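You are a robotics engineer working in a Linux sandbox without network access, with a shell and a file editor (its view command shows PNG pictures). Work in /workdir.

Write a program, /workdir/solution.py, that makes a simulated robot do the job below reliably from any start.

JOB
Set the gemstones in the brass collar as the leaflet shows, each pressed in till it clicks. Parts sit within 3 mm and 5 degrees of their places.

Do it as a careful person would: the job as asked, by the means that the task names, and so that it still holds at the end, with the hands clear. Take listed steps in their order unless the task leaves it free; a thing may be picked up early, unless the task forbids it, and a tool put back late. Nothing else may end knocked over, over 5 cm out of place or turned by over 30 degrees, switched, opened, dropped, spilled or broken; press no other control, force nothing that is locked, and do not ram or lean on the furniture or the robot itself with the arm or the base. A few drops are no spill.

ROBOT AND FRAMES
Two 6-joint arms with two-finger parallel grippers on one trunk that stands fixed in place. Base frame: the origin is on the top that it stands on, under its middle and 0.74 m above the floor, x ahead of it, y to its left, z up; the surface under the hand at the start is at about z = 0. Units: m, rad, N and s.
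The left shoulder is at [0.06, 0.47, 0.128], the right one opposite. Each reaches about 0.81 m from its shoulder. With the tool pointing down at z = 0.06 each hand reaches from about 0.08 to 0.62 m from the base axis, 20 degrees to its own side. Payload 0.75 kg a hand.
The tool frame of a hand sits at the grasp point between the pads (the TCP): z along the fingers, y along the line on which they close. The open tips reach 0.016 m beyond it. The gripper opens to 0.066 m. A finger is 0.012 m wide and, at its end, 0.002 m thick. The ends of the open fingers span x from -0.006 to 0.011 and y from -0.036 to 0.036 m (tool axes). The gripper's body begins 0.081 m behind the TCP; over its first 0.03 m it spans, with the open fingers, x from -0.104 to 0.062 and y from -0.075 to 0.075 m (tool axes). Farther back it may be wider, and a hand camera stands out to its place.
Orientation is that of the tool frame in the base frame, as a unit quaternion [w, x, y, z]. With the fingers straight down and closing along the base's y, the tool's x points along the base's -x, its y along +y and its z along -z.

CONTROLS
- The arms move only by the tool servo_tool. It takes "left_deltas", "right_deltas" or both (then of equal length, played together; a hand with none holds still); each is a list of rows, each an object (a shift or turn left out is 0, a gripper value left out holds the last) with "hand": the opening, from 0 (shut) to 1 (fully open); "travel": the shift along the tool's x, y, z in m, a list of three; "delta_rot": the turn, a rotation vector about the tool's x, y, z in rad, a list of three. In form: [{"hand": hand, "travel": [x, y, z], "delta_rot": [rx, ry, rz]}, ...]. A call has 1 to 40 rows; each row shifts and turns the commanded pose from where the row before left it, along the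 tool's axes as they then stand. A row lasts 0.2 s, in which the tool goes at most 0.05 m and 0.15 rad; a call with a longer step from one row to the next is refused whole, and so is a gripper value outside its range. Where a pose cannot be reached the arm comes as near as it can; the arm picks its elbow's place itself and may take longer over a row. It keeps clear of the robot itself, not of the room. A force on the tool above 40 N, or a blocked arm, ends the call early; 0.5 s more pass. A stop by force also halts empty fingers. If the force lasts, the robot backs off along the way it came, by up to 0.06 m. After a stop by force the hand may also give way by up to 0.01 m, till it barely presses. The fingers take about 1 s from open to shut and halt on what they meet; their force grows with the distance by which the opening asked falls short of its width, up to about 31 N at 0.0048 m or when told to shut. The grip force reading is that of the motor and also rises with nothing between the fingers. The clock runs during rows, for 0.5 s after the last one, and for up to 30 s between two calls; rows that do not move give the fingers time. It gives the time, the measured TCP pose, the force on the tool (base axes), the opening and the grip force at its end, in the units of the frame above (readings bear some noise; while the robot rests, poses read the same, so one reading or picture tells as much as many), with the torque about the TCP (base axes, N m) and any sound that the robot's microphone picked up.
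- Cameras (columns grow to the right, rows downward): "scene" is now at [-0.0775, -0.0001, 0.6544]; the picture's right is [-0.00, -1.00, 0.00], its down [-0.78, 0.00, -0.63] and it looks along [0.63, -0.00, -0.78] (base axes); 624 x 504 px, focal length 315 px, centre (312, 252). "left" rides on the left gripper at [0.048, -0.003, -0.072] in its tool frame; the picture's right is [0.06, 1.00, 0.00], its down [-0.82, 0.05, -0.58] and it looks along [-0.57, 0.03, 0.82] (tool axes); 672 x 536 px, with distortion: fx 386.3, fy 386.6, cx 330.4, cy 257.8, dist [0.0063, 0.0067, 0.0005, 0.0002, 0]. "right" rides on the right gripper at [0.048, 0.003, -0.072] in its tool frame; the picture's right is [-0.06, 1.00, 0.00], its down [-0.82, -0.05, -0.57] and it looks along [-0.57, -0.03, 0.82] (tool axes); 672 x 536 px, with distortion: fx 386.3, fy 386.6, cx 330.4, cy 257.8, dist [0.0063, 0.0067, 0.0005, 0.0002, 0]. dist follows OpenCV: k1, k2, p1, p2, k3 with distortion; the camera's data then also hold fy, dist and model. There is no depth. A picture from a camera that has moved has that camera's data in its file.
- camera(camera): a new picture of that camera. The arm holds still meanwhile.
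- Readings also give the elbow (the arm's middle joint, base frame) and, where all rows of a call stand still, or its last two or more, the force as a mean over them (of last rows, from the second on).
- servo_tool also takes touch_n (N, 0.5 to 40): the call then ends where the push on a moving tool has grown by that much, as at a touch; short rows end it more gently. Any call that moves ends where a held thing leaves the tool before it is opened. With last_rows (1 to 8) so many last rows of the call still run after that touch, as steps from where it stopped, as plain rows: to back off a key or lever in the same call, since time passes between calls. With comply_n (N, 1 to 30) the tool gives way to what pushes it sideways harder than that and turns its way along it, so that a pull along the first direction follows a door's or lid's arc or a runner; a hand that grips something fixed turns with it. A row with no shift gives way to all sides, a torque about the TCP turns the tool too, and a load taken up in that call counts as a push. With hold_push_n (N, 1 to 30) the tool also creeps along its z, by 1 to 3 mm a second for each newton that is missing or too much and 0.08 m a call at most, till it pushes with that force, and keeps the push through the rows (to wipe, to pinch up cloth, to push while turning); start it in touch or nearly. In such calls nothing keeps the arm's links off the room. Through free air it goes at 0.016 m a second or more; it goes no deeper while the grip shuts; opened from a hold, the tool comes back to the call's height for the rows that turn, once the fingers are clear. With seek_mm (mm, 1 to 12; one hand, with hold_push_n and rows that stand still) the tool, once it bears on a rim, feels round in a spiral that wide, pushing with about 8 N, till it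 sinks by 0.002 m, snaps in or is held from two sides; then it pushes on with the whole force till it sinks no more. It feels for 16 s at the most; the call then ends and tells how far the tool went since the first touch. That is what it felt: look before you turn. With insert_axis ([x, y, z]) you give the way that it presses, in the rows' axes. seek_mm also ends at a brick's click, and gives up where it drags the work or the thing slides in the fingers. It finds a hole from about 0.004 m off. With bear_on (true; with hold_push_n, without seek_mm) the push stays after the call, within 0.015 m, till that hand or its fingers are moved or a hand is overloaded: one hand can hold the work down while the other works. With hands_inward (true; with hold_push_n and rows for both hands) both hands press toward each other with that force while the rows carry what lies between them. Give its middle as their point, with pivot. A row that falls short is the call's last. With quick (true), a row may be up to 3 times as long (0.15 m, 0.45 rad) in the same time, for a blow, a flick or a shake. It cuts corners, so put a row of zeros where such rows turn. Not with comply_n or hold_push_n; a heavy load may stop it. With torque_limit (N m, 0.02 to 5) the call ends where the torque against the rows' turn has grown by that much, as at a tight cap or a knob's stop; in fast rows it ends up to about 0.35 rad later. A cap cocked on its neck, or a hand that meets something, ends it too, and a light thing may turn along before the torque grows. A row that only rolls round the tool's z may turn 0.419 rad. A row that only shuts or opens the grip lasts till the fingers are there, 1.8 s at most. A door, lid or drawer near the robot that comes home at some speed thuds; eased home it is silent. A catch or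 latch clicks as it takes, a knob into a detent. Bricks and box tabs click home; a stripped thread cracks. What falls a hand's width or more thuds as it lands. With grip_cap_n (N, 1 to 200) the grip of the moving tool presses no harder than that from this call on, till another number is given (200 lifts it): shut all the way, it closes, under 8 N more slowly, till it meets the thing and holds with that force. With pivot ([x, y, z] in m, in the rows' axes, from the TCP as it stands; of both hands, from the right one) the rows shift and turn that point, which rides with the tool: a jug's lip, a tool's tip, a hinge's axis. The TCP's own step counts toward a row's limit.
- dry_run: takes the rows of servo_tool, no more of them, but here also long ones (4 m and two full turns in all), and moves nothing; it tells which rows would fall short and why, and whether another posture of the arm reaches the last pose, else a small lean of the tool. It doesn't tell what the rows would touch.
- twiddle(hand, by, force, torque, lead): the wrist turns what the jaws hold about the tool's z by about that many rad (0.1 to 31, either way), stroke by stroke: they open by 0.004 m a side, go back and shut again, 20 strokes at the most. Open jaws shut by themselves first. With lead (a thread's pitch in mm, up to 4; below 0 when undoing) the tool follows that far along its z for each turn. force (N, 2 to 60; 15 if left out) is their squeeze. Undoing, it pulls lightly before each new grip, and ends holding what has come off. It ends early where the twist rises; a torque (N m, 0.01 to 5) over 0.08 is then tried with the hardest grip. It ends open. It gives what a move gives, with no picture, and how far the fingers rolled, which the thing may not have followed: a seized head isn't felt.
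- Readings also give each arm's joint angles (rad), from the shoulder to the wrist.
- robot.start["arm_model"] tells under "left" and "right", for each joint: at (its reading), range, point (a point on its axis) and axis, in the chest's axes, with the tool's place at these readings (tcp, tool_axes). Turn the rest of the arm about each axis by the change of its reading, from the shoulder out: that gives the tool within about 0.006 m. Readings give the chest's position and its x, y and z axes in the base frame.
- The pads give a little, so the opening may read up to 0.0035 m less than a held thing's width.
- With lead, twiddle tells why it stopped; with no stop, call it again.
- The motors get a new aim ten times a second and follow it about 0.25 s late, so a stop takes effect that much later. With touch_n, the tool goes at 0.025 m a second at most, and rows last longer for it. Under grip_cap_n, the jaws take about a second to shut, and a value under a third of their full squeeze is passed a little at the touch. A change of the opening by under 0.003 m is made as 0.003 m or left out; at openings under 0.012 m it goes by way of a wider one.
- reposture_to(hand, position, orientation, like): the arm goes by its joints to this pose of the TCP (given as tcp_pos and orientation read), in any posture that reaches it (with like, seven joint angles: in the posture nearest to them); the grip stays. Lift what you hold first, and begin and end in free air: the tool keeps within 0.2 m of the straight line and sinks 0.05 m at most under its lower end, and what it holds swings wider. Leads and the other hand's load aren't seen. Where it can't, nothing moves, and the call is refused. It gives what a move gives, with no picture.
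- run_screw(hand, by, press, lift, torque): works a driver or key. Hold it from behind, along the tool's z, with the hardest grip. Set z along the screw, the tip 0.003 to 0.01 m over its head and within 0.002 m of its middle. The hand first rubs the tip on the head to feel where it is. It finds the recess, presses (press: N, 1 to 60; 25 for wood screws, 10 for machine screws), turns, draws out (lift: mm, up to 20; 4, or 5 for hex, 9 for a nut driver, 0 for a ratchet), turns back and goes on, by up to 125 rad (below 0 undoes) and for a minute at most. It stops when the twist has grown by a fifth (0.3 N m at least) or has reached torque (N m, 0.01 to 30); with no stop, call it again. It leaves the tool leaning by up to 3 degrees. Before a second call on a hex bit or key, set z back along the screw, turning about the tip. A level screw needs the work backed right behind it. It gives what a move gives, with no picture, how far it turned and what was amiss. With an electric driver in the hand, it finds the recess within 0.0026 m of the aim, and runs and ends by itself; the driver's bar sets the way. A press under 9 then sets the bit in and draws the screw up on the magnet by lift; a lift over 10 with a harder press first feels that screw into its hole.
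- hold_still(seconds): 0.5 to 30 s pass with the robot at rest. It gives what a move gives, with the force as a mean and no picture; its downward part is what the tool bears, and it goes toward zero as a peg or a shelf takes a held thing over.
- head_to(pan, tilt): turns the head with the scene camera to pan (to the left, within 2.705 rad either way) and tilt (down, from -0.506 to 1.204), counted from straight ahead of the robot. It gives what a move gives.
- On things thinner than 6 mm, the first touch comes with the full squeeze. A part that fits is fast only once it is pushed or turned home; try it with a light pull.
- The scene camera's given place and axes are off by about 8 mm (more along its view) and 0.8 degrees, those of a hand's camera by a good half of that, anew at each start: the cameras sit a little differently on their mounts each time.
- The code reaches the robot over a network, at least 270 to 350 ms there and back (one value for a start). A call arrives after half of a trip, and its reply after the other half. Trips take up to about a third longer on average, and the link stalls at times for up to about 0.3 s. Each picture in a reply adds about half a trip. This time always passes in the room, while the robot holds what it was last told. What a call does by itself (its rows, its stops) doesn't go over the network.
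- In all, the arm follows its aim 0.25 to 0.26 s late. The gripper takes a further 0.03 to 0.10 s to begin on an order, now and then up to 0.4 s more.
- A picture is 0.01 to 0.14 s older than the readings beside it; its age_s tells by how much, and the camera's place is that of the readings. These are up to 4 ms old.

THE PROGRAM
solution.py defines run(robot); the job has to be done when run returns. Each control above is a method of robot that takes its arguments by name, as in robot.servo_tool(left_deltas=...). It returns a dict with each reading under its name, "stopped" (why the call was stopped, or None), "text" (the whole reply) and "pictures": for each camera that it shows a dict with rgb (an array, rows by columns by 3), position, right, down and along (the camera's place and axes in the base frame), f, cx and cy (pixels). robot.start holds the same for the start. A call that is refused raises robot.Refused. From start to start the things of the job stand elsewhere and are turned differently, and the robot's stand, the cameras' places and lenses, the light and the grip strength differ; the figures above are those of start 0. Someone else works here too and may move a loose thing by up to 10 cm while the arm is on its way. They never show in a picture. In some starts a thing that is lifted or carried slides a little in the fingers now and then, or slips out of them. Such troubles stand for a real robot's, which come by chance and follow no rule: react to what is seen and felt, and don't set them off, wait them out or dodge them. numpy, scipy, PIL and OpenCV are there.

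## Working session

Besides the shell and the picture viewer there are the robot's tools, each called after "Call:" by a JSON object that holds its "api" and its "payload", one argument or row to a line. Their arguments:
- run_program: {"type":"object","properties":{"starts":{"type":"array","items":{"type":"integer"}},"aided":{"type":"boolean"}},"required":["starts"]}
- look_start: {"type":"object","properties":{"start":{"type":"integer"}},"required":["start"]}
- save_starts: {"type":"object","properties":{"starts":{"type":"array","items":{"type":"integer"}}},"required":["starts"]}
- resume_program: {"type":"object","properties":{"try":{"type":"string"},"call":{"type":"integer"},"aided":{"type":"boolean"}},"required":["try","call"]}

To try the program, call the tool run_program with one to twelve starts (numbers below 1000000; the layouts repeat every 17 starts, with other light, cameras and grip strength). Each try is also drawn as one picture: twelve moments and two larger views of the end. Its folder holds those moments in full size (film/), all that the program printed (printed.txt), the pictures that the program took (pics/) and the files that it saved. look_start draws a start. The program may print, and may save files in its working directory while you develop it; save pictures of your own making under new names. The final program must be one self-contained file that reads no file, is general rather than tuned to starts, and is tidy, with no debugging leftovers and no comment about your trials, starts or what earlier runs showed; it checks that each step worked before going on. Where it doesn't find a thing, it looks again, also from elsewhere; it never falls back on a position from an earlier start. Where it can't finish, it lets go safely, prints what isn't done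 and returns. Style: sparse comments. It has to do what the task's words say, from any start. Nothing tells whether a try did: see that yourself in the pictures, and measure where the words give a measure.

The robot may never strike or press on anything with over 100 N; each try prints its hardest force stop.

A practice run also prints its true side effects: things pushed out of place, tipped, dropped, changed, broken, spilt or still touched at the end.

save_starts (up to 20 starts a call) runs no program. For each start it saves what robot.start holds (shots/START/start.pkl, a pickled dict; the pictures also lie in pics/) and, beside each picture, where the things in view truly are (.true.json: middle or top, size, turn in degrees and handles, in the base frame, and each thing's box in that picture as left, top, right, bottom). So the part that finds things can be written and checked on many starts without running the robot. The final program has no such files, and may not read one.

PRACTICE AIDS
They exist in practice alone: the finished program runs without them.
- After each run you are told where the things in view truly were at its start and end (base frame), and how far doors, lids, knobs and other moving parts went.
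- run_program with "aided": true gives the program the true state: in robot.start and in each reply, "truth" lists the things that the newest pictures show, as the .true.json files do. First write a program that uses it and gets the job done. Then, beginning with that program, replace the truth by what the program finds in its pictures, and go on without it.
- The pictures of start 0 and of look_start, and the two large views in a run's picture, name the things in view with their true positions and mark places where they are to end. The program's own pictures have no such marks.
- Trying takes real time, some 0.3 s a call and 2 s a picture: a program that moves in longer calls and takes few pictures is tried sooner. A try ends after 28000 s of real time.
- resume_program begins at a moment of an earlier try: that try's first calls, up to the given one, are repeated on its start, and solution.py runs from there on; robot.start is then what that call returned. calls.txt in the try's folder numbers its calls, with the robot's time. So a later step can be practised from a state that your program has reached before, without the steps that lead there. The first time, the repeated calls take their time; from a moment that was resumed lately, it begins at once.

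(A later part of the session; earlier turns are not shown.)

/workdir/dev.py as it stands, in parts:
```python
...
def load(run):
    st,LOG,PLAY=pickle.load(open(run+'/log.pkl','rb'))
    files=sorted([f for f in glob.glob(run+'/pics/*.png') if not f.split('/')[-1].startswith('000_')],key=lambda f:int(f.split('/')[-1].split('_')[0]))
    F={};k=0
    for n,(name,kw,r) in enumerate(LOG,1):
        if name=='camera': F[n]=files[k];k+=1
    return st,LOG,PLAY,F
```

```bash
cd /workdir && ls runs; cat runs/008_start5/notes.txt | head -330 | cut -c1-200
```

```text
002_start4
003_start0
004_start5
005_start2
006_start0
007_start0
008_start5
   2       l tip [247.85, 300.89, 118.18] lag [-3, -2, 4, 2, 2, 5] F [3.5, -1.5, 5.9] w 66.0 0.0
   2    move err [-2.15, 0.89, -1.82]
   4       r tip [260.8, -99.94, 168.78] lag [2, 42, -1, 1, 4, 6] F [5.5, 12.4, 1.6] w 66.0 0.1
   4    move err [0.8, 0.06, -1.22]
   5   see_collar True (612, 1.0) shift [2.19, -4.43, -2.29] collar [259.85, 13.16, 0.68, 0.04]
   6       r tip [269.95, -55.53, 100.96] lag [-3, 2, 19, 5, -3, -5] F [-5.9, -12.6, -1.0] w 66.0 0.2
   6    move err [0.1, 1.31, 0.96]
   7   see_collar True (477, 0.87) shift [-1.7, -0.32, 1.0] collar [261.46, 11.16, -13.65, 0.06]
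   8       r tip [231.57, -38.19, 101.49] lag [-2, 3, 14, -3, -2, -4] F [-2.4, -8.5, -0.3] w 66.0 0.1
   8    move err [0.1, 0.65, 1.49]
   9   see_collar True (429, 0.87) shift [0.28, 1.44, 0.71] collar [261.21, 9.73, -7.13, 0.03]
  10       r tip [211.53, -20.0, 79.05] lag [-4, 6, 2, 1, 1, -9] F [-1.0, -3.4, 1.5] w 66.0 0.0
  10    move err [0.32, 0.27, -0.95]
  11   see_collar True (409, 0.9) shift [-0.19, 0.4, 0.29] collar [261.23, 8.64, -4.04, 0.03]
  12       r tip [312.24, -39.8, 91.52] lag [5, 8, 9, -5, -1, 5] F [-3.3, -4.4, 2.1] w 66.0 0.0
  12    move err [1.01, 1.56, 1.52]
  13   see_collar True (515, 0.97) shift [-0.16, -0.22, -0.34] collar [262.77, 10.1, -1.17, -0.05]
  13 LEARNT right [-1.53, 1.43, 0.07, 8.18, -11.74, 3.97, 9.89, -15.66, 0.99, 3.56, 0.45, -0.13, -4.13, 2.21, 0.06] mount [-9.61, 0.91, 6.52]
  14       r tip [247.92, -369.11, 188.35] lag [12, 22, 1, -2, -4, 10] F [6.8, 4.8, 0.6] w 66.0 0.1
  14    move err [-2.08, 0.89, -1.65]
  16       r tip [200.44, -258.98, 190.97] lag [0, 4, 8, -1, 8, 3] F [-2.1, -6.5, -3.0] w 66.0 0.1
  16    move err [0.44, 1.02, 0.97]
  17 LOOSE [('w', [149.6, -249.4]), ('w', [205.8, -249.8]), ('w', [135.2, -175.7]), ('w', [191.4, -176.1]), ('w', [93.5, -250.0])]
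  18       r tip [248.35, -300.67, 118.93] lag [4, -1, 1, -1, 5, -2] F [-0.8, 1.5, 6.3] w 66.0 0.0
  18    move err [-1.65, -0.67, -1.07]
  19       l tip [259.5, 99.62, 171.26] lag [1, 3, 14, -3, 0, 2] F [-7.5, 13.8, -7.1] w 66.0 0.0
  19    move err [-0.5, -0.38, 1.26]
  20   see_collar True (609, 0.99) shift [-1.1, 1.52, -0.81] collar [260.96, 9.66, 5.85, 0.0]
  21       l tip [270.55, 77.64, 100.41] lag [0, 7, -5, 3, 4, 1] F [2.0, -1.4, 5.2] w 66.0 0.0
  21    move err [-0.41, -2.02, 0.41]
  22   see_collar True (544, 0.97) shift [-0.5, -0.17, 0.21] collar [260.04, 9.85, 9.55, 0.0]
  23       l tip [228.44, 60.94, 98.7] lag [-2, 5, 5, 0, -1, -6] F [-1.4, 6.4, 2.0] w 66.0 0.0
  23    move err [-1.61, 1.09, -1.3]
  24   see_collar True (448, 0.9) shift [-0.02, -1.11, 0.29] collar [260.15, 10.16, 7.47, -0.02]
  25       l tip [210.57, 40.67, 79.48] lag [-3, 6, 1, -2, 7, -4] F [0.0, 3.3, 3.1] w 66.0 0.1
  25    move err [0.43, 0.51, -0.52]
  26   see_collar True (414, 0.92) shift [-0.56, -0.2, 0.17] collar [260.98, 10.18, 3.71, -0.0]
  27       l tip [311.9, 59.97, 90.77] lag [2, 4, 17, -2, -5, 5] F [-3.9, 5.2, 0.6] w 66.0 0.0
  27    move err [0.92, -0.21, 0.77]
  28   see_collar True (512, 0.99) shift [-0.32, 0.01, -0.24] collar [262.3, 9.46, 1.06, -0.04]
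  28 LEARNT left [-16.11, -2.01, 2.63, 40.92, -3.63, -36.48, 9.16, -15.95, 0.92, 3.97, -0.15, -0.1, 4.44, 0.44, 0.87] mount [-4.23, 3.66, 2.35]
  29       l tip [247.77, 371.23, 189.16] lag [4, 18, 1, -3, -1, 0] F [10.0, -5.6, 3.5] w 66.0 0.0
  29    move err [-2.23, 1.23, -0.84]
  31       l tip [198.36, 261.86, 190.19] lag [-1, -8, 21, 1, 7, 0] F [-4.7, 9.4, -4.8] w 66.0 0.0
  31    move err [-1.64, 1.86, 0.19]
  32 LOOSE [('w', [149.6, -249.4]), ('w', [205.8, -249.8]), ('w', [135.2, -175.7]), ('w', [191.4, -176.1]), ('w', [93.5, -250.0]), ('r', [250.2, 293.4]), ('b', [310.8, 242.0]), ('b', [189.8, 341.6]), 
  32 PICK left red [250.24, 293.37, 5.0]
  33       l tip [251.33, 294.71, 62.73] lag [-6, 1, -8, 4, 10, -16] F [0.2, -1.8, 7.0] w 44.0 0.1
  33    move err [1.09, 1.33, 0.73]
  34   search red score 0.99 outline 0.92 off [1.0, -0.76, -4.03]
  34   see_stone True shift [0.44, -0.19, -1.22] at [251.81, 292.44, 4.95]
  35       l tip [252.48, 293.53, 29.54] lag [-8, 0, -7, 2, 11, -6] F [2.1, -1.4, 6.6] w 44.0 0.1
  35    move err [0.67, 1.09, 0.59]
  36   search red score 0.98 outline 0.93 off [0.89, -0.72, -1.88]
  36   see_stone True shift [0.38, -0.27, -0.52] at [252.5, 291.96, 4.92]
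  37       l tip [252.21, 292.97, 15.27] lag [-5, -5, -3, 1, 8, -1] F [1.9, -0.4, 6.9] w 44.0 0.0
  37    move err [-0.29, 1.01, 0.85]
  38       l tip [253.11, 290.18, 14.55] lag [-2, -3, -1, 0, 7, -1] F [0.3, -2.4, 7.3] w 44.0 0.0
  39       l tip [253.25, 290.78, 14.02] lag [0, -3, 1, 0, 4, -1] F [-0.2, -0.5, 4.5] w 44.0 0.0
  39    aim True at [0.75, -1.18, 3.6]
  40       l tip [252.02, 291.9, 10.28] lag [1, -3, 1, -1, 3, 1] F [-2.0, 1.4, 3.5] w 44.0 0.2
  40    lower True dz -0.14
  41       l tip [251.89, 292.09, 10.19] lag [0, -2, 1, 0, 4, -1] F [-0.9, -0.3, 5.4] w 26.6 33.0
  41 PICKED [-0.55, 0.0, 21.27]
  41 SETTING left 6 red
  42       l tip [252.27, 290.68, 63.9] lag [2, 27, 7, -1, 4, 3] F [0.5, -0.6, -9.8] w 26.6 32.6
  42    move err [0.38, -1.41, 1.9]
  43       l tip [204.18, 9.78, 62.65] lag [-8, -1, 25, 3, -11, 2] F [-4.1, 17.7, -2.0] w 26.6 33.6
  43    move err [1.09, 0.55, 0.65]
  44   search red score 0.99 outline 0.88 off [0.21, -0.0, 2.06]
  44   see_held [-0.55, 0.0, 21.27] -> [-0.03, 0.0, 22.66]
  44   see_collar True (118, 0.9) shift [-0.15, 0.36, 0.19] collar [262.64, 8.77, 2.77, 0.46]
  45       l tip [203.59, 8.86, 41.16] lag [-5, 4, 2, 2, 5, -4] F [0.3, 3.4, 3.4] w 26.6 33.1
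  45    move err [0.96, 0.22, 0.54]
  46   search red score 0.98 outline 0.93 off [-0.15, 0.02, 0.25]
  46   see_held [-0.03, 0.0, 22.66] -> [-0.08, 0.03, 22.7]
  46   see_collar True (129, 0.89) shift [0.01, 0.1, 0.06] collar [262.5, 8.89, 2.84, 0.44]
  47       l tip [203.37, 8.48, 38.51] lag [-5, 10, 1, -5, 10, -4] F [-2.9, 11.0, 0.6] w 26.6 33.3
  48       l tip [203.14, 6.22, 37.99] lag [-4, 10, 3, -5, 1, -4] F [2.6, -6.5, 4.2] w 26.6 33.4
  49       l tip [202.41, 6.93, 37.41] lag [-4, 9, 7, -4, -11, -4] F [2.7, -6.5, 2.5] w 26.6 33.2
  50       l tip [202.19, 7.71, 36.52] lag [-3, 11, 6, 2, -9, -3] F [1.9, -4.2, 0.9] w 26.6 33.3
  51       l tip [202.93, 8.33, 36.4] lag [-4, 10, 9, 2, -12, -2] F [2.7, -5.9, 1.8] w 26.6 33.1
  51    aim True at [0.46, -0.49, 4.76]
  52       l tip [202.62, 9.2, 36.09] lag [-2, 4, 10, 0, -9, 0] F [1.7, -2.9, 3.7] w 26.6 33.3
  52    lower True dz 0.45
  53       l tip [202.34, 7.26, 35.4] lag [-3, 6, 10, 3, 0, -2] F [-0.1, 0.5, 2.6] w 26.6 33.2
  54       l tip [203.11, 7.74, 35.36] lag [-2, 6, 10, -1, -5, 1] F [-1.3, 7.1, 0.1] w 26.6 33.5
  55       l tip [202.56, 8.49, 35.28] lag [-1, 6, 10, -2, -3, 1] F [-2.1, 9.9, -0.1] w 26.6 32.4
  56       l tip [202.12, 8.27, 35.2] lag [-2, 7, 8, 1, 6, 0] F [-2.7, 8.4, 0.4] w 26.6 32.9
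  57       l tip [202.12, 8.07, 35.21] lag [-2, 8, 7, 3, 8, 0] F [-2.1, 8.8, 1.7] w 26.6 33.3
  58       l tip [202.81, 8.11, 35.16] lag [-1, 7, 8, 0, 6, 3] F [-3.0, 8.6, 0.9] w 26.6 32.9
  58    aim False at [0.37, -0.69, 3.53]
  59       l tip [202.78, 7.4, 31.51] lag [-2, 0, 7, 4, 2, 1] F [-4.6, 15.6, 3.1] w 26.6 33.2
  60       l tip [203.09, 7.57, 30.41] lag [-1, -4, 4, 1, 4, 2] F [-2.7, 7.2, 6.2] w 26.6 32.9
  61       l tip [203.19, 7.57, 30.21] lag [-1, -8, 4, 1, 4, 2] F [1.9, -4.3, 12.4] w 26.6 33.1
  61    lower False dz 2.08
  61 LANDED (0, 0) [0.73, -1.19, -1.42]
  62 PUSH 8 [0.75, -1.25, -1.43] False
  63 PUSH 14 [0.81, -1.63, -1.85] False
  64 PUSH 20 [1.03, -2.39, -2.95] False
  65 PUSH 26 [1.17, -4.08, -6.17] False
  66   search red score 0.75 outline 0.94 off [1.29, -0.05, -4.22]
  66   see_held [-0.08, 0.03, 22.7] -> [0.16, -0.03, 20.64]
  67       l tip [207.84, 5.08, 25.89] lag [-6, 21, 14, -7, -8, 0] F [1.0, 3.4, 29.4] w 35.6 0.0
  68       l tip [205.69, 9.4, 31.31] lag [-4, 81, 43, -3, -32, 1] F [-2.7, 10.3, -4.7] w 35.8 0.1
  68    move err [-2.15, 4.32, -25.69]
  70   see_collar True (149, 0.88) shift [-0.43, 1.33, -0.08] collar [262.9, 7.95, 6.91, 0.4]
  70   search red score 0.91 outline 0.89 off [0.27, 0.41, 2.19]
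  71       l tip [204.72, 8.1, 32.37] lag [3, 22, 8, 0, -1, -1] F [-2.8, 5.0, -0.8] w 25.9 33.4
  72       l tip [204.61, 7.35, 45.18] lag [0, 50, 13, -3, -2, -3] F [-0.5, -0.6, -7.8] w 25.0 33.0
  72    move err [1.7, -0.19, -2.02]
  73       l tip [204.62, 5.06, 47.46] lag [-1, 46, 11, -6, -1, -1] F [1.9, -8.7, -4.3] w 25.0 33.1
  74    TEXT stopped in row 2 (left hand): the held thing left the tool; the commanded pose is now the measured one ['stopped in row 2 (left hand): the held thing left the tool; the commanded pose is 
  74       l tip [203.14, 4.78, 48.0] lag [0, 24, 11, 0, 0, 0] F [1.4, -4.8, 1.6] w 0.0 26.2
  75       l tip [203.63, 6.19, 48.0] lag [0, 24, 10, 0, -1, -2] F [-2.1, 5.4, -1.6] w 0.0 25.6
  75    aim True at [0.73, -1.35, 9.8]
  76       l tip [202.77, 6.6, 41.57] lag [0, -2, 10, 2, -4, 1] F [-0.9, 3.7, 11.2] w 0.0 26.2
  77       l tip [202.77, 6.6, 41.57] lag [0, -8, 10, 2, -4, 1] F [-1.5, 6.3, 11.4] w 0.0 25.3
  78       l tip [202.73, 6.35, 41.7] lag [1, -12, 3, 2, 4, 1] F [-4.6, 16.1, 12.2] w 0.0 26.0
  78    lower False dz 3.49
  82 TOP False [-0.1, -4.21, 4.27]
  83       l tip [207.28, 8.2, 41.42] lag [4, 63, 39, -6, -26, 12] F [-3.6, 7.8, -0.6] w 40.0 0.1
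  83    move err [-0.56, 3.12, -15.58]
  85   see_collar True (174, 0.89) shift [-0.41, 0.55, -0.02] collar [263.29, 7.91, 14.61, 0.46]
  85   search red score 0.9 outline 0.88 off [0.77, 0.06, 2.39]
  85 SET 6 red False seat [203.29, 7.04, 21.26]
  85 PICK left blue [310.81, 241.98, 5.0]
  86       l tip [207.3, 7.92, 59.36] lag [0, 49, 16, 1, -6, -2] F [-0.5, 2.4, -8.7] w 40.0 0.0
  86    move err [-0.13, -0.97, -2.64]
  87       l tip [310.66, 242.07, 61.49] lag [5, 33, -1, -1, 3, 1] F [10.0, -10.0, -0.9] w 40.0 0.0
  87    move err [-0.15, 0.09, -0.51]
  88   search blue score 0.98 outline 0.94 off [2.08, -1.7, -1.89]
  88   see_stone True shift [1.7, -1.36, -0.29] at [312.58, 240.55, 4.97]
  89       l tip [312.44, 239.99, 27.19] lag [4, 2, 0, -2, 0, 9] F [0.2, -0.6, 5.2] w 40.0 0.1
  89    move err [-0.14, -0.56, -0.49]
  90   search blue score 0.97 outline 0.93 off [0.87, -0.25, -0.72]
  90   see_stone True shift [0.43, -0.07, -0.07] at [312.98, 240.49, 4.96]
  91       l tip [312.37, 240.11, 15.19] lag [5, -1, -1, -2, 5, 10] F [2.0, -2.4, 7.0] w 40.0 0.0
  91    move err [-0.61, -0.38, 0.73]
  92       l tip [314.36, 239.9, 13.36] lag [1, 2, 2, 5, -2, -3] F [0.5, -1.0, 5.4] w 40.0 0.1
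  92    aim True at [1.39, -0.59, 2.9]
  93       l tip [314.17, 241.35, 10.39] lag [1, 3, 1, 0, 0, -1] F [-2.4, 1.8, 3.1] w 40.0 0.1
  93    lower True dz -0.07
  94       l tip [313.95, 241.85, 9.8] lag [0, 4, 2, 1, 0, -3] F [-3.7, 3.7, 4.7] w 21.7 33.0
  94 PICKED [-0.22, -0.0, 20.84]
  94 SETTING left 8 blue
  95       l tip [313.78, 241.45, 62.42] lag [1, 30, 17, -1, -6, -2] F [0.2, 0.3, -8.6] w 21.7 32.9
  95    move err [-0.17, -0.4, 0.42]
  96       l tip [221.94, 56.83, 63.76] lag [-2, 4, 10, 1, 2, 4] F [-4.3, 16.0, -2.1] w 21.7 32.7
  96    move err [-0.62, -1.42, 1.76]
  97   search blue score 1.0 outline 0.99 off [0.6, 0.0, -1.1]
  97   see_held [-0.22, -0.0, 20.84] -> [-0.06, -0.01, 20.62]
  97   see_collar True (114, 0.93) shift [0.27, 0.09, 0.21] collar [263.06, 7.89, 17.4, 0.55]
  98       l tip [221.86, 56.46, 40.66] lag [-2, 3, -5, 4, 7, -2] F [1.7, -3.6, 6.5] w 21.7 33.1
  98    move err [-0.26, -1.58, 1.98]
  99   search blue score 0.99 outline 0.97 off [0.5, -0.04, -0.98]
  99   see_held [-0.06, -0.01, 20.62] -> [0.05, -0.05, 20.43]
  99   see_collar True (110, 0.96) shift [-0.04, 0.15, -0.07] collar [262.93, 7.99, 19.3, 0.56]
 100       l tip [222.49, 56.44, 39.57] lag [-1, 5, -4, 0, 9, 0] F [-0.4, -0.3, 5.1] w 21.7 33.1
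 101       l tip [222.37, 56.88, 37.59] lag [-1, 9, -3, 1, 11, 0] F [-2.3, 6.8, 1.6] w 21.7 32.9
 102       l tip [223.27, 55.31, 37.67] lag [-1, 9, -4, 0, 6, 0] F [2.1, -2.1, 4.1] w 21.7 33.5
 103       l tip [222.72, 56.79, 36.98] lag [-1, 9, -1, -4, -5, 1] F [0.8, -0.2, 2.7] w 21.7 33.0
 104       l tip [222.39, 57.11, 36.78] lag [0, 10, -1, -6, 6, 1] F [-3.1, 7.0, -0.1] w 21.7 33.1
 105       l tip [221.98, 56.1, 36.4] lag [-1, 9, 0, 0, 3, 1] F [0.8, -5.8, 3.5] w 21.7 33.1
 105    aim False at [0.13, -1.84, 6.91]
 106       l tip [221.97, 56.29, 32.62] lag [-1, 7, 0, -2, 1, 2] F [-0.7, 2.9, 3.0] w 21.7 32.9
 106    lower True dz -0.87
 107       l tip [222.0, 57.64, 31.94] lag [-2, 8, 1, 4, -3, 0] F [-3.9, 6.7, 1.8] w 21.7 32.7
 107    aim True at [0.14, -0.25, 2.45]
 108       l tip [221.84, 58.68, 27.58] lag [-2, 2, -1, 3, 0, -2] F [-0.7, 2.2, 5.9] w 21.7 33.2
 109       l tip [221.67, 58.66, 26.68] lag [-2, -1, 2, 3, -5, -1] F [2.4, -7.1, 9.6] w 21.7 33.2
 110       l tip [221.69, 58.69, 26.67] lag [-1, -3, 2, 1, -5, 0] F [-1.8, 5.5, 5.2] w 21.7 33.1
 110    lower True dz 0.68
 110 LANDED (1.0, 0) [0.83, 0.84, -2.82]
 111 PUSH 8 [1.07, 0.31, -2.92] False
 112    TEXT None ['heard: snap']
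 112 PUSH 14 [1.07, 0.51, -3.72] True
 113   search blue score 1.0 outline 0.68 off [2.62, 0.39, -3.76]
 113   see_held [0.05, -0.05, 20.43] -> [0.05, -0.05, 20.43]
 114       l tip [222.15, 58.49, 25.86] lag [0, 21, 9, -2, 1, 1] F [-0.6, 3.4, -1.3] w 30.7 0.1
 115       l tip [220.18, 64.11, 35.64] lag [0, 74, 41, -3, -25, 3] F [-1.3, 2.2, -8.8] w 30.7 0.0
 115    move err [-1.97, 5.62, -21.36]
 117   see_collar True (118, 0.91) shift [-0.14, -0.28, -0.08] collar [263.06, 8.33, 21.24, 0.58]
 117   search blue score 1.0 outline 0.87 off [0.08, 0.15, 0.79]
 117 SET 8 blue True seat [220.88, 58.26, 21.38]
 117 PICK left blue [189.83, 341.58, 5.0]
 118       l tip [220.82, 62.65, 62.32] lag [0, 40, 14, -1, -3, 3] F [-0.3, 1.6, -8.2] w 30.7 0.1
 118    move err [0.42, -0.89, 0.32]
 119       l tip [188.24, 341.14, 62.72] lag [10, 20, -8, -1, 3, 4] F [7.3, -8.1, -1.7] w 38.8 0.0
 119    move err [-1.6, -0.44, 0.72]
 120   search blue score 0.96 outline 0.94 off [0.97, -1.28, -2.07]
 120   see_stone True shift [0.6, -0.93, -0.43] at [190.79, 340.36, 4.97]
 121       l tip [190.14, 342.23, 26.81] lag [4, -2, -2, -5, 5, 9] F [0.6, -2.1, 6.7] w 38.8 0.0
 121    move err [-0.64, 1.87, -0.86]
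 122   search blue score 0.96 outline 0.92 off [0.78, -0.46, -1.32]
 122   see_stone True shift [0.33, -0.13, -0.27] at [191.26, 340.15, 4.95]
 123       l tip [190.97, 340.68, 14.23] lag [4, 1, -8, -4, 8, 8] F [-1.0, -2.1, 7.7] w 38.8 0.0
 123    move err [-0.29, 0.53, -0.22]
 124       l tip [192.6, 339.22, 13.28] lag [3, 2, -4, -4, 4, 7] F [1.7, -0.3, 6.6] w 38.8 0.0
 124    aim True at [1.34, -0.92, 2.83]
 125       l tip [191.42, 339.92, 10.24] lag [5, -2, -2, -4, -1, 9] F [0.8, -0.5, 7.8] w 38.8 0.0
 125    lower True dz -0.21
 126       l tip [190.37, 339.74, 9.88] lag [3, -1, -1, 3, -1, 3] F [-1.8, -0.2, 6.9] w 21.7 32.9
 126 PICKED [-0.37, 0.0, 20.92]
 126 SETTING left 4 blue
 127       l tip [192.02, 339.44, 61.71] lag [4, 28, 10, -2, -6, 6] F [0.3, -1.5, -10.0] w 21.7 33.4
 127    move err [1.65, -0.3, -0.29]
 128       l tip [223.17, -43.57, 63.05] lag [-3, 3, 21, -1, -10, -4] F [-7.3, 24.3, -4.4] w 21.7 33.1
 128    move err [0.04, -1.15, 1.05]
 129   search blue score 1.0 outline 0.99 off [0.7, -0.03, 0.25]
 129   see_held [-0.37, 0.0, 20.92] -> [0.3, -0.03, 21.21]
 129   see_collar True (109, 0.96) shift [-0.05, 0.22, -0.19] collar [263.41, 7.82, 20.58, 0.63]
 130       l tip [224.62, -45.17, 40.83] lag [3, 6, -2, -1, 0, 2] F [1.6, -5.4, 6.1] w 21.7 32.6
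 130    move err [1.08, -2.17, 1.48]
 131   search blue score 0.99 outline 0.99 off [0.07, 0.03, -0.09]
 131   see_held [0.3, -0.03, 21.21] -> [0.33, 0.0, 21.2]
 131   see_collar True (118, 0.98) shift [0.05, -0.01, 0.02] collar [263.38, 7.85, 20.34, 0.63]
 132       l tip [224.48, -43.94, 37.99] lag [3, 11, -1, -3, -2, 1] F [0.2, -1.5, 0.8] w 21.7 32.9
 133       l tip [224.48, -43.74, 37.69] lag [3, 11, 1, -6, -4, 1] F [-1.4, 2.8, 0.9] w 21.7 32.8
 134       l tip [224.45, -44.27, 37.12] lag [2, 13, -2, -6, 5, 0] F [1.8, -7.4, 4.3] w 21.7 32.8
 135       l tip [222.54, -44.79, 37.1] lag [2, 11, 3, 2, 1, 0] F [-3.4, 10.8, 0.9] w 21.7 33.0
 136       l tip [223.89, -43.87, 36.66] lag [1, 14, -1, 2, 6, -1] F [-6.3, 21.6, -2.1] w 21.7 33.3
 136    aim True at [0.35, -0.82, 6.32]
 137       l tip [224.51, -43.54, 34.25] lag [1, 6, 2, 0, 2, -2] F [-2.6, 3.8, 2.3] w 21.7 32.6
 137    lower True dz -0.08
 138       l tip [224.49, -43.41, 32.77] lag [1, 9, 1, -4, 2, -2] F [-1.3, 4.2, 3.5] w 21.7 33.3
 139       l tip [224.5, -43.51, 32.37] lag [1, 10, 1, -8, 2, -2] F [1.0, -4.0, 3.5] w 21.7 32.9
 140       l tip [222.67, -43.56, 31.26] lag [0, 11, 3, -3, -5, -2] F [1.6, -6.1, 3.2] w 21.7 33.3
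 141       l tip [223.09, -42.27, 30.24] lag [1, 11, 6, 2, -4, -2] F [0.2, -3.0, 2.1] w 21.7 33.2
 142       l tip [223.01, -42.17, 30.02] lag [1, 9, 10, 1, 4, -1] F [-1.9, 5.3, 1.8] w 21.7 33.0
 143       l tip [223.88, -43.44, 29.59] lag [1, 11, 8, 2, 3, -4] F [0.9, -1.1, 2.9] w 21.7 33.1
 143    aim False at [0.32, -0.37, -0.74]
 144       l tip [224.15, -44.14, 28.75] lag [2, 3, 8, -1, -2, -2] F [-4.2, 17.2, 1.0] w 21.7 33.0
 145       l tip [224.01, -43.84, 28.77] lag [1, 0, 9, 0, 0, -3] F [-1.9, 6.2, 6.6] w 21.7 32.8
 146       l tip [224.24, -44.27, 28.66] lag [1, -4, 10, 0, -4, -3] F [-1.7, 2.7, 9.5] w 21.7 33.5
 146    lower False dz 1.83
 146 LANDED (0, 1.0) [0.7, -0.22, -1.67]
 147 PUSH 8 [0.9, -0.62, -1.77] False
 148 PUSH 14 [1.2, -0.86, -2.07] False
 149    TEXT None ['heard: snap']
 149 PUSH 20 [1.58, -1.62, -4.6] True
 150   search blue score 1.0 outline 0.68 off [2.62, 0.1, -3.08]
 150   see_held [0.33, 0.0, 21.2] -> [0.33, 0.0, 21.2]
 151       l tip [225.24, -45.67, 25.72] lag [0, 24, 16, 0, -5, 0] F [-1.7, 5.5, -0.8] w 31.7 0.1
 152       l tip [224.28, -42.16, 34.42] lag [0, 71, 50, -1, -34, 7] F [0.3, -2.3, -1.4] w 31.7 0.1
 152    move err [-0.96, 3.52, -22.58]
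 154   see_collar True (142, 0.95) shift [-0.41, 1.38, 0.09] collar [263.8, 6.98, 28.31, 0.63]
 154   search blue score 1.0 outline 0.93 off [0.01, -0.24, 0.61]
 154 SET 4 blue True seat [224.14, -44.97, 21.43]
 154 PICK left green [253.36, 237.76, 5.0]
 155       l tip [224.85, -44.6, 61.28] lag [0, 57, 2, 0, 3, -3] F [0.3, 2.7, -7.6] w 31.7 0.1
 155    move err [0.34, -2.14, -0.72]
 156       l tip [253.73, 237.03, 62.1] lag [6, 31, -5, -2, 4, 7] F [8.1, -12.0, -0.4] w 34.7 0.1
 156    move err [0.37, -0.73, 0.1]
 157   search green score 0.92 outline 0.93 off [2.14, -2.11, -1.38]
 157   see_stone True shift [1.89, -1.82, -0.17] at [255.27, 235.91, 4.98]
 158       l tip [255.72, 236.27, 25.21] lag [3, 0, 4, -5, -8, 5] F [1.5, -3.5, 6.2] w 34.7 0.1
 158    move err [0.45, 0.37, -1.27]
 159   search green score 0.92 outline 0.92 off [0.64, -0.46, -0.57]
 159   see_stone True shift [0.32, -0.19, -0.03] at [255.6, 235.74, 4.98]
 160       l tip [255.75, 236.57, 14.63] lag [-1, 1, -4, 1, 9, -3] F [-0.1, -0.9, 5.6] w 34.7 0.1
 160    move err [0.16, 0.84, 0.15]
 161       l tip [255.25, 234.82, 14.0] lag [3, 1, -2, -4, 9, 2] F [-0.9, 0.8, 5.8] w 34.7 0.2
 162       l tip [256.03, 234.2, 13.89] lag [2, 2, -2, 6, 8, 2] F [2.1, -2.9, 4.7] w 34.7 0.1
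 162    aim True at [0.43, -1.54, 3.41]
 163       l tip [256.64, 235.43, 10.98] lag [2, -1, 0, 0, 3, 6] F [-2.4, 2.6, 2.5] w 34.7 0.0
 164       l tip [256.51, 235.62, 10.79] lag [1, -2, 0, 1, 4, 4] F [0.4, -0.5, 3.5] w 34.7 0.1
 164    lower True dz 0.32
 165       l tip [256.52, 235.82, 10.69] lag [1, -2, 1, 1, 3, 4] F [-0.6, 0.0, 7.0] w 17.6 32.9
 165 PICKED [0.53, -0.0, 21.71]
 165 SETTING left 12 green
 166       l tip [253.92, 237.6, 61.35] lag [0, 23, 26, 4, -6, -6] F [-0.4, 0.8, -9.7] w 17.6 32.9
 166    move err [-2.6, 1.78, -0.65]
 167       l tip [309.93, 75.64, 64.29] lag [-2, 2, 14, -3, -3, 7] F [-7.8, 14.2, -2.5] w 17.6 32.8
 167    move err [0.53, -1.08, 2.29]
 168   search green score 0.98 outline 0.94 off [0.08, -0.11, -0.1]
 168   see_held [0.53, -0.0, 21.71] -> [0.57, -0.1, 21.7]
 168   see_collar True (73, 0.94) shift [0.07, -0.45, -0.59] collar [263.74, 7.12, 29.47, 0.8]
 169       l tip [310.03, 76.41, 40.56] lag [3, 1, 5, -4, -3, 7] F [-0.6, 2.1, 3.4] w 17.6 32.4
 169    move err [0.89, -0.49, 0.57]
 170   search green score 0.97 outline 0.96 off [0.13, -0.05, 0.2]
 170   see_held [0.57, -0.1, 21.7] -> [0.73, -0.15, 21.81]
 170   see_collar True (75, 0.94) shift [-0.13, -0.16, -0.26] collar [263.75, 7.24, 29.79, 0.88]
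 171       l tip [309.38, 75.43, 39.32] lag [2, 3, 6, 2, 2, 1] F [1.7, -3.3, 3.9] w 17.6 32.9
 172       l tip [311.05, 75.85, 39.12] lag [-1, 3, 6, 1, -1, 0] F [1.8, -3.2, 4.9] w 17.6 32.4
 173       l tip [310.62, 75.74, 38.72] lag [0, 4, 6, -5, -5, 0] F [-1.2, 2.2, 3.2] w 17.6 32.7
 174       l tip [307.95, 75.53, 38.47] lag [-1, 4, 8, 5, -3, -3] F [-4.6, 7.4, 1.2] w 17.6 32.7
 175       l tip [309.98, 76.56, 38.41] lag [0, 3, 9, 1, 4, 0] F [-5.0, 6.4, 2.4] w 17.6 32.7
 176       l tip [310.39, 75.86, 38.22] lag [0, 6, 5, -4, 8, 0] F [-3.9, 7.3, 2.6] w 17.6 33.5
 176    aim False at [1.4, -1.19, 7.03]
 177       l tip [309.78, 75.2, 35.11] lag [2, 6, 5, -4, 4, 2] F [-4.9, 6.5, 1.2] w 17.6 33.4
 177    lower True dz -0.08
 178       l tip [308.77, 76.76, 34.89] lag [1, 6, 5, 3, 0, 1] F [-4.3, 7.6, 0.1] w 17.6 33.5
 179       l tip [309.29, 77.11, 34.37] lag [1, 6, 6, 2, 5, 2] F [-6.5, 9.4, -0.1] w 17.6 33.0
 180       l tip [309.74, 76.29, 34.28] lag [2, 8, 4, -3, 6, 3] F [-1.1, 0.7, 3.6] w 17.6 33.0
 181       l tip [309.08, 76.47, 34.09] lag [1, 8, 4, -1, -2, 1] F [-2.4, 2.2, 1.0] w 17.6 33.0
 181    aim True at [0.05, -0.54, 2.89]
 182       l tip [308.39, 77.68, 30.16] lag [1, -1, 6, -1, -1, 1] F [0.5, -0.5, 3.6] w 17.6 33.3
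 183       l tip [308.37, 77.91, 29.06] lag [1, -3, 5, -1, -1, 1] F [-3.0, 6.2, 6.2] w 17.6 33.0
 184       l tip [308.37, 77.81, 29.05] lag [1, -6, 5, -1, -1, 1] F [-2.3, 4.8, 10.7] w 17.6 33.1
 184    lower False dz 1.36
 184 LANDED (-1.5, 0) [-2.19, 0.87, -2.14]
 185 PUSH 8 [-1.74, 0.73, -2.44] False
 186 PUSH 14 [0.48, 0.32, -4.63] False
 187    TEXT None ['heard: snap']
 187 PUSH 20 [0.99, 0.33, -5.63] True
 188   search green score 0.93 outline 0.82 off [-0.67, 0.05, -1.33]
 188   see_held [0.73, -0.15, 21.81] -> [-0.08, -0.11, 20.78]
 189       l tip [311.31, 77.42, 25.76] lag [1, 22, 9, -1, 2, 1] F [-1.7, 2.9, -0.9] w 27.6 0.1
 190       l tip [309.53, 79.28, 35.19] lag [0, 81, 29, 2, -24, -1] F [-3.1, 4.3, -6.8] w 27.6 0.1
 190    move err [-1.78, 1.85, -21.81]
 192   see_collar True (94, 0.87) shift [0.35, 0.19, -0.03] collar [263.42, 7.11, 30.93, 0.88]
 192   search green score 0.98 outline 0.92 off [-0.38, 0.14, -0.29]
 192 SET 12 green True seat [310.82, 76.83, 21.68]
 192 PICK left green [195.7, 235.66, 5.0]
 193       l tip [309.63, 79.12, 59.96] lag [0, 41, 24, -1, -14, 0] F [-0.8, 0.9, -8.9] w 27.6 0.1
 193    move err [-0.45, -0.26, -2.04]
 194       l tip [195.19, 236.5, 61.44] lag [-1, 25, 0, -1, 2, 2] F [7.2, -10.1, -0.9] w 34.6 0.1
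 194    move err [-0.52, 0.84, -0.56]
 195   search green score 0.91 outline 0.9 off [1.92, -2.8, -1.77]
 195   see_stone True shift [1.65, -2.35, -0.17] at [197.39, 233.25, 4.98]
 196       l tip [196.39, 234.35, 25.63] lag [7, -2, 2, -6, 0, 12] F [0.3, -1.4, 7.3] w 34.6 0.0
 196    move err [-1.0, 1.1, -0.85]
 197   search green score 0.91 outline 0.89 off [0.17, -0.44, -0.87]
 197   see_stone True shift [0.02, -0.13, -0.15] at [197.47, 233.03, 4.96]
 198       l tip [196.12, 233.98, 13.81] lag [4, -1, 0, 1, 4, 2] F [-0.5, -1.8, 6.4] w 34.6 0.1
 198    move err [-1.35, 0.95, -0.65]
 199       l tip [199.11, 231.54, 12.72] lag [3, 3, 1, -2, -2, 9] F [0.9, -0.9, 6.1] w 34.6 0.0
 200       l tip [197.82, 231.27, 12.57] lag [2, 4, 0, 3, -6, -1] F [-0.1, -1.5, 2.8] w 34.6 0.1
 201       l tip [197.46, 233.23, 12.29] lag [1, 2, 3, 5, -6, -3] F [-0.6, 0.0, 1.6] w 34.6 0.1
```

```bash
cd /workdir && cat > an8.py <<'EOF'
from dev import *
run=glob.glob(f'runs/{sys.argv[1]}_*')[0]
st,LOG,PLAY,F=load(run)
for n,side,q0,c0,q1,c1 in PLAY:
    if int(sys.argv[2])<=n<=int(sys.argv[3]):
        r=LOG[n-1][2]
        f=lambda v:' '.join('%6.1f'%x for x in v*1000)
        print(n,side[0],'dc',f(c1-c0),'| dq',f(q1-q0),'| lag',f(q1-c1),'| t %.1f'%r['t'], len(list(LOG[n-1][1].values())[0]))
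EOF
python3 an8.py 008 45 61; python3 an8.py 008 98 110;python3 an8.py 008 130 146; python3 an8.py 008 169 184
```

```text
45 l dc    0.3   26.2   46.6   -3.8  -65.5    6.8 | dq    2.9   31.0   23.3   -5.2  -49.6    1.0 | lag   -4.9    4.1    1.8    1.7    5.1   -4.0 | t 100.6 3
47 l dc    0.0    0.0    0.0    7.6   -8.5    0.0 | dq    0.1    6.2   -1.2    1.0   -3.3   -0.0 | lag   -4.7   10.3    0.6   -4.9   10.3   -4.1 | t 102.5 2
48 l dc    0.0    0.0    0.0    3.6   -3.8    0.0 | dq    0.5   -0.2    2.1    3.1  -12.8   -0.2 | lag   -4.2   10.1    2.7   -5.5    1.4   -4.3 | t 103.7 2
49 l dc    0.0    0.0    0.0    0.0   10.8    0.0 | dq    0.6   -1.0    3.8    1.0   -1.1    0.3 | lag   -3.6    9.1    6.5   -4.4  -10.5   -4.0 | t 105.1 2
50 l dc    0.0    0.0    0.0   -8.5    2.9    0.0 | dq    0.6    2.3   -0.8   -1.6    3.9    1.1 | lag   -3.0   11.4    5.8    2.5   -9.4   -2.9 | t 106.3 2
51 l dc    0.0    0.0    0.0   -2.9    0.0    0.0 | dq   -0.6   -1.6    3.3   -2.9   -2.4    0.5 | lag   -3.6    9.7    9.1    2.4  -11.8   -2.4 | t 107.6 2
52 l dc    0.0    5.6    0.0    0.0    0.0    0.0 | dq    1.2    0.0    1.1   -2.6    2.7    2.0 | lag   -2.5    4.2   10.2   -0.2   -9.2   -0.3 | t 108.9 2
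53 l dc    0.0    0.0    0.0    2.1  -17.9    0.0 | dq   -0.4    1.4   -0.0    5.2   -8.8   -2.1 | lag   -2.9    5.6   10.1    2.9   -0.1   -2.4 | t 110.2 2
54 l dc    0.0    0.0    0.0   -2.9    6.0    0.0 | dq    0.9    0.2   -0.2   -6.6    1.3    3.2 | lag   -2.0    5.8    9.9   -0.8   -4.9    0.9 | t 111.5 2
55 l dc    0.0    0.0    0.0    1.7    2.1    0.0 | dq    0.5    0.4   -0.3    0.3    4.4    0.3 | lag   -1.5    6.2    9.6   -2.2   -2.5    1.2 | t 112.8 2
56 l dc    0.0    0.0    0.0    0.0   -7.4    0.0 | dq   -0.2    0.9   -1.2    2.9    1.1   -1.3 | lag   -1.7    7.0    8.4    0.7    6.0   -0.1 | t 114.1 2
57 l dc    0.0    0.0    0.0   -2.7   -1.5    0.0 | dq    0.1    0.6   -1.1    0.0    0.5    0.1 | lag   -1.6    7.7    7.3    3.3    8.0   -0.0 | t 115.3 2
58 l dc    0.0    0.0    0.0   -2.6    0.0    0.0 | dq    1.0   -0.4    0.9   -5.8   -1.9    3.1 | lag   -0.5    7.3    8.1    0.1    6.1    3.1 | t 116.6 2
59 l dc    0.0   16.1    0.0    0.0    0.0    0.0 | dq   -1.1    8.4   -1.6    3.9   -4.4   -2.2 | lag   -1.6   -0.4    6.5    4.0    1.7    0.9 | t 118.3 4
60 l dc    0.0    7.0    0.0    0.0    0.0    0.0 | dq    0.4    3.8   -2.6   -2.6    2.6    1.3 | lag   -1.3   -3.5    3.9    1.3    4.3    2.2 | t 119.7 3
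61 l dc    0.0    4.7    0.0    0.0    0.0    0.0 | dq   -0.2    0.3    0.1   -0.0   -0.5   -0.2 | lag   -1.4   -7.9    4.0    1.3    3.8    2.0 | t 121.0 2
98 l dc    1.3   30.9   51.7   -4.3  -73.8    8.2 | dq    1.2   29.4   36.9   -1.4  -68.2    2.5 | lag   -2.1    2.9   -4.6    4.1    7.3   -1.9 | t 189.1 4
100 l dc    0.0    0.0    0.0   -3.2   -5.5    0.0 | dq    1.4    1.9    0.7   -6.9   -3.8    1.8 | lag   -0.7    4.9   -3.9    0.5    9.0   -0.1 | t 191.0 2
101 l dc    0.0    0.0    0.0    0.0   -2.6    0.0 | dq   -0.3    4.0    0.8    0.5   -0.8   -0.4 | lag   -1.0    8.8   -3.0    1.0   10.8   -0.5 | t 192.3 2
102 l dc    0.0    0.0    0.0    0.0   -2.9    0.0 | dq   -0.1    0.2   -0.6   -1.1   -7.5    0.5 | lag   -1.1    9.0   -3.6   -0.2    6.1    0.0 | t 193.6 2
103 l dc    0.0    0.0    0.0    2.9   14.5    0.0 | dq    0.6    0.2    2.2   -1.4    3.8    1.1 | lag   -0.6    9.2   -1.4   -4.5   -4.6    1.2 | t 194.8 2
104 l dc    0.0    0.0    0.0    2.2   -8.9    0.0 | dq    0.3    0.3    0.2    0.3    1.5    0.2 | lag   -0.3    9.5   -1.2   -6.4    5.8    1.3 | t 196.2 2
105 l dc    0.0    0.0    0.0    0.0   -3.0    0.0 | dq   -0.9   -0.1    1.5    6.0   -6.1   -0.7 | lag   -1.2    9.4    0.3   -0.4    2.7    0.7 | t 197.5 2
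106 l dc    0.0   11.1    0.0    0.0    0.0    0.0 | dq    0.5    8.9   -0.6   -1.5   -2.1    1.4 | lag   -0.7    7.2   -0.3   -1.9    0.6    2.1 | t 198.8 2
107 l dc    0.0    0.0    0.0   -5.3    7.5    0.0 | dq   -1.5    1.0    0.9    0.8    4.0   -1.9 | lag   -2.2    8.2    0.6    4.2   -2.9    0.2 | t 200.1 2
108 l dc    0.0   16.8    0.0    0.0    0.0    0.0 | dq   -0.2   11.1   -2.0   -0.7    3.0   -2.4 | lag   -2.3    2.4   -1.4    3.5    0.0   -2.3 | t 201.5 3
109 l dc    0.0    3.6    0.0    0.0    0.0    0.0 | dq    0.5   -0.0    3.4   -0.3   -5.3    0.8 | lag   -1.8   -1.2    2.1    3.1   -5.3   -1.4 | t 202.9 2
110 l dc    0.0    1.6    0.0    0.0    0.0    0.0 | dq    0.9    0.2   -0.2   -2.2    0.3    1.8 | lag   -0.9   -2.6    1.9    0.9   -5.0    0.4 | t 204.1 2
130 l dc   -6.2   18.5   56.7   -3.7  -69.2   -8.8 | dq   -0.3   21.8   34.4   -3.4  -58.9   -3.5 | lag    3.3    6.3   -1.5   -1.0    0.1    1.6 | t 241.3 4
132 l dc    0.0    0.0    0.0    2.0    5.3    0.0 | dq   -0.6    5.1    0.4    0.5    2.9   -0.6 | lag    2.7   11.4   -1.1   -2.6   -2.3    1.0 | t 243.2 2
133 l dc    0.0    0.0    0.0    3.0    0.0    0.0 | dq   -0.1   -0.6    2.1   -0.0   -1.5   -0.0 | lag    2.6   10.8    1.0   -5.6   -3.9    0.9 | t 244.5 2
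134 l dc    0.0    0.0    0.0    3.3   -8.6    0.0 | dq   -0.8    2.5   -2.6    2.9   -0.1   -1.3 | lag    1.8   13.2   -1.6   -6.0    4.6   -0.4 | t 245.8 2
135 l dc    0.0    0.0    0.0    2.3    0.0    0.0 | dq   -0.2   -2.3    4.4    9.9   -4.0   -0.1 | lag    1.6   10.9    2.8    1.6    0.6   -0.5 | t 247.1 2
136 l dc    0.0    0.0    0.0   -7.1    0.0    0.0 | dq   -0.2    2.7   -3.5   -6.9    5.4   -0.9 | lag    1.4   13.6   -0.7    1.8    6.0   -1.3 | t 248.4 2
137 l dc    0.0   11.0    0.0    0.0    0.0    0.0 | dq   -0.7    2.9    2.9   -1.4   -4.3   -0.3 | lag    0.6    5.5    2.1    0.4    1.7   -1.6 | t 249.6 2
138 l dc    0.0    0.0    0.0    5.0    0.0    0.0 | dq   -0.1    3.4   -1.2    0.2    0.6   -0.1 | lag    0.5    8.9    1.0   -4.4    2.3   -1.7 | t 251.0 2
139 l dc    0.0    0.0    0.0    3.7    0.0    0.0 | dq    0.1    0.8   -0.1   -0.0   -0.7    0.1 | lag    0.6    9.7    0.9   -8.1    1.6   -1.6 | t 252.2 2
140 l dc    0.0    0.0    0.0    3.6    6.1    0.0 | dq   -0.2    0.9    2.2    8.8   -0.8    0.0 | lag    0.4   10.6    3.1   -2.9   -5.2   -1.6 | t 253.6 2
141 l dc    0.0    0.0    0.0   -8.7    0.0    0.0 | dq    0.1    0.3    3.0   -4.1    1.2   -0.9 | lag    0.5   10.9    6.1    1.7   -4.1   -2.5 | t 254.8 2
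142 l dc    0.0    0.0    0.0   -1.0  -11.2    0.0 | dq    0.7   -1.5    3.6   -1.5   -3.3    1.1 | lag    1.2    9.4    9.6    1.2    3.9   -1.4 | t 256.1 2
143 l dc    0.0    0.0    0.0   -1.1   -4.5    0.0 | dq   -0.7    1.4   -1.3   -0.4   -5.8   -2.3 | lag    0.5   10.8    8.3    1.9    2.5   -3.7 | t 257.4 2
144 l dc    0.0    9.0    0.0    0.0    0.0    0.0 | dq    1.1    1.6   -0.2   -3.1   -4.0    1.8 | lag    1.7    3.4    8.1   -1.1   -1.5   -1.8 | t 258.7 2
145 l dc    0.0    3.6    0.0    0.0    0.0    0.0 | dq   -0.5   -0.2    0.4    1.5    1.1   -0.9 | lag    1.1   -0.4    8.5    0.4   -0.4   -2.7 | t 260.0 2
146 l dc    0.0    3.6    0.0    0.0    0.0    0.0 | dq   -0.1   -0.5    1.2   -0.2   -3.5    0.0 | lag    1.0   -4.4    9.7    0.2   -3.9   -2.7 | t 261.4 2
169 l dc   -6.4   24.5   52.7    0.9  -69.3   -1.4 | dq   -1.6   24.3   43.1    0.4  -69.0   -1.6 | lag    2.7    1.4    4.6   -3.8   -3.1    6.9 | t 305.7 4
171 l dc    0.0    0.0    0.0    2.2   -9.9    0.0 | dq   -1.2    1.5    1.3    7.6   -4.9   -6.0 | lag    1.5    2.9    5.9    1.6    1.9    0.9 | t 307.6 2
172 l dc    0.0    0.0    0.0   -2.7    0.0    0.0 | dq   -2.1    0.2    0.5   -3.3   -3.3   -0.7 | lag   -0.6    3.1    6.4    1.0   -1.4    0.1 | t 308.9 2
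173 l dc    0.0    0.0    0.0    7.5    3.8    0.0 | dq    0.2    0.9   -0.2    1.7    0.5   -0.5 | lag   -0.4    4.0    6.2   -4.8   -4.7   -0.3 | t 310.2 2
174 l dc    0.0    0.0    0.0    3.4    1.9    0.0 | dq   -0.3   -0.4    1.5   12.8    3.7   -3.2 | lag   -0.7    3.6    7.8    4.6   -2.9   -3.5 | t 311.5 2
175 l dc    0.0    0.0    0.0   -8.8   -9.6    0.0 | dq    0.4   -0.5    1.1  -12.6   -2.5    3.2 | lag   -0.2    3.1    8.9    0.8    4.1   -0.3 | t 312.8 2
176 l dc    0.0    0.0    0.0    4.6   -2.6    0.0 | dq    0.1    2.8   -3.9    0.0    1.1    0.0 | lag   -0.2    5.9    5.0   -3.9    7.9   -0.3 | t 314.0 2
177 l dc    0.0    7.1    0.0    0.0    0.0    0.0 | dq    1.8    6.8   -0.2    0.1   -3.8    1.9 | lag    1.6    5.5    4.8   -3.7    4.1    1.7 | t 315.5 3
178 l dc    0.0    0.0    0.0   -6.3   12.3    0.0 | dq   -0.3    0.1    0.6    0.7    7.8   -0.7 | lag    1.4    5.6    5.4    3.3   -0.4    1.0 | t 316.8 2
179 l dc    0.0    0.0    0.0   -1.7   -6.7    0.0 | dq   -0.0    0.8    0.5   -3.1   -1.1    1.2 | lag    1.3    6.4    5.9    2.0    5.2    2.2 | t 318.0 2
180 l dc    0.0    0.0    0.0    4.5   -2.9    0.0 | dq    0.2    1.1   -1.6   -0.2   -2.4    0.4 | lag    1.6    7.6    4.3   -2.7    5.7    2.6 | t 319.3 2
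181 l dc    0.0    0.0    0.0    1.2   10.2    0.0 | dq   -0.4    0.4    0.0    3.3    2.2   -1.8 | lag    1.1    7.9    4.3   -0.6   -2.4    0.8 | t 320.7 2
182 l dc    0.0   16.5    0.0    0.0    0.0    0.0 | dq    0.2    7.7    1.3   -0.8    1.0    0.6 | lag    1.3   -0.9    5.6   -1.4   -1.4    1.4 | t 322.3 4
183 l dc    0.0    5.3    0.0    0.0    0.0    0.0 | dq   -0.3    2.7   -0.6    0.2    0.7   -0.4 | lag    1.0   -3.4    5.0   -1.2   -0.7    1.1 | t 323.6 2
184 l dc    0.0    2.9    0.0    0.0    0.0    0.0 | dq    0.1    0.3   -0.4    0.0    0.2    0.1 | lag    1.1   -6.1    4.6   -1.2   -0.5    1.2 | t 325.0 2
```

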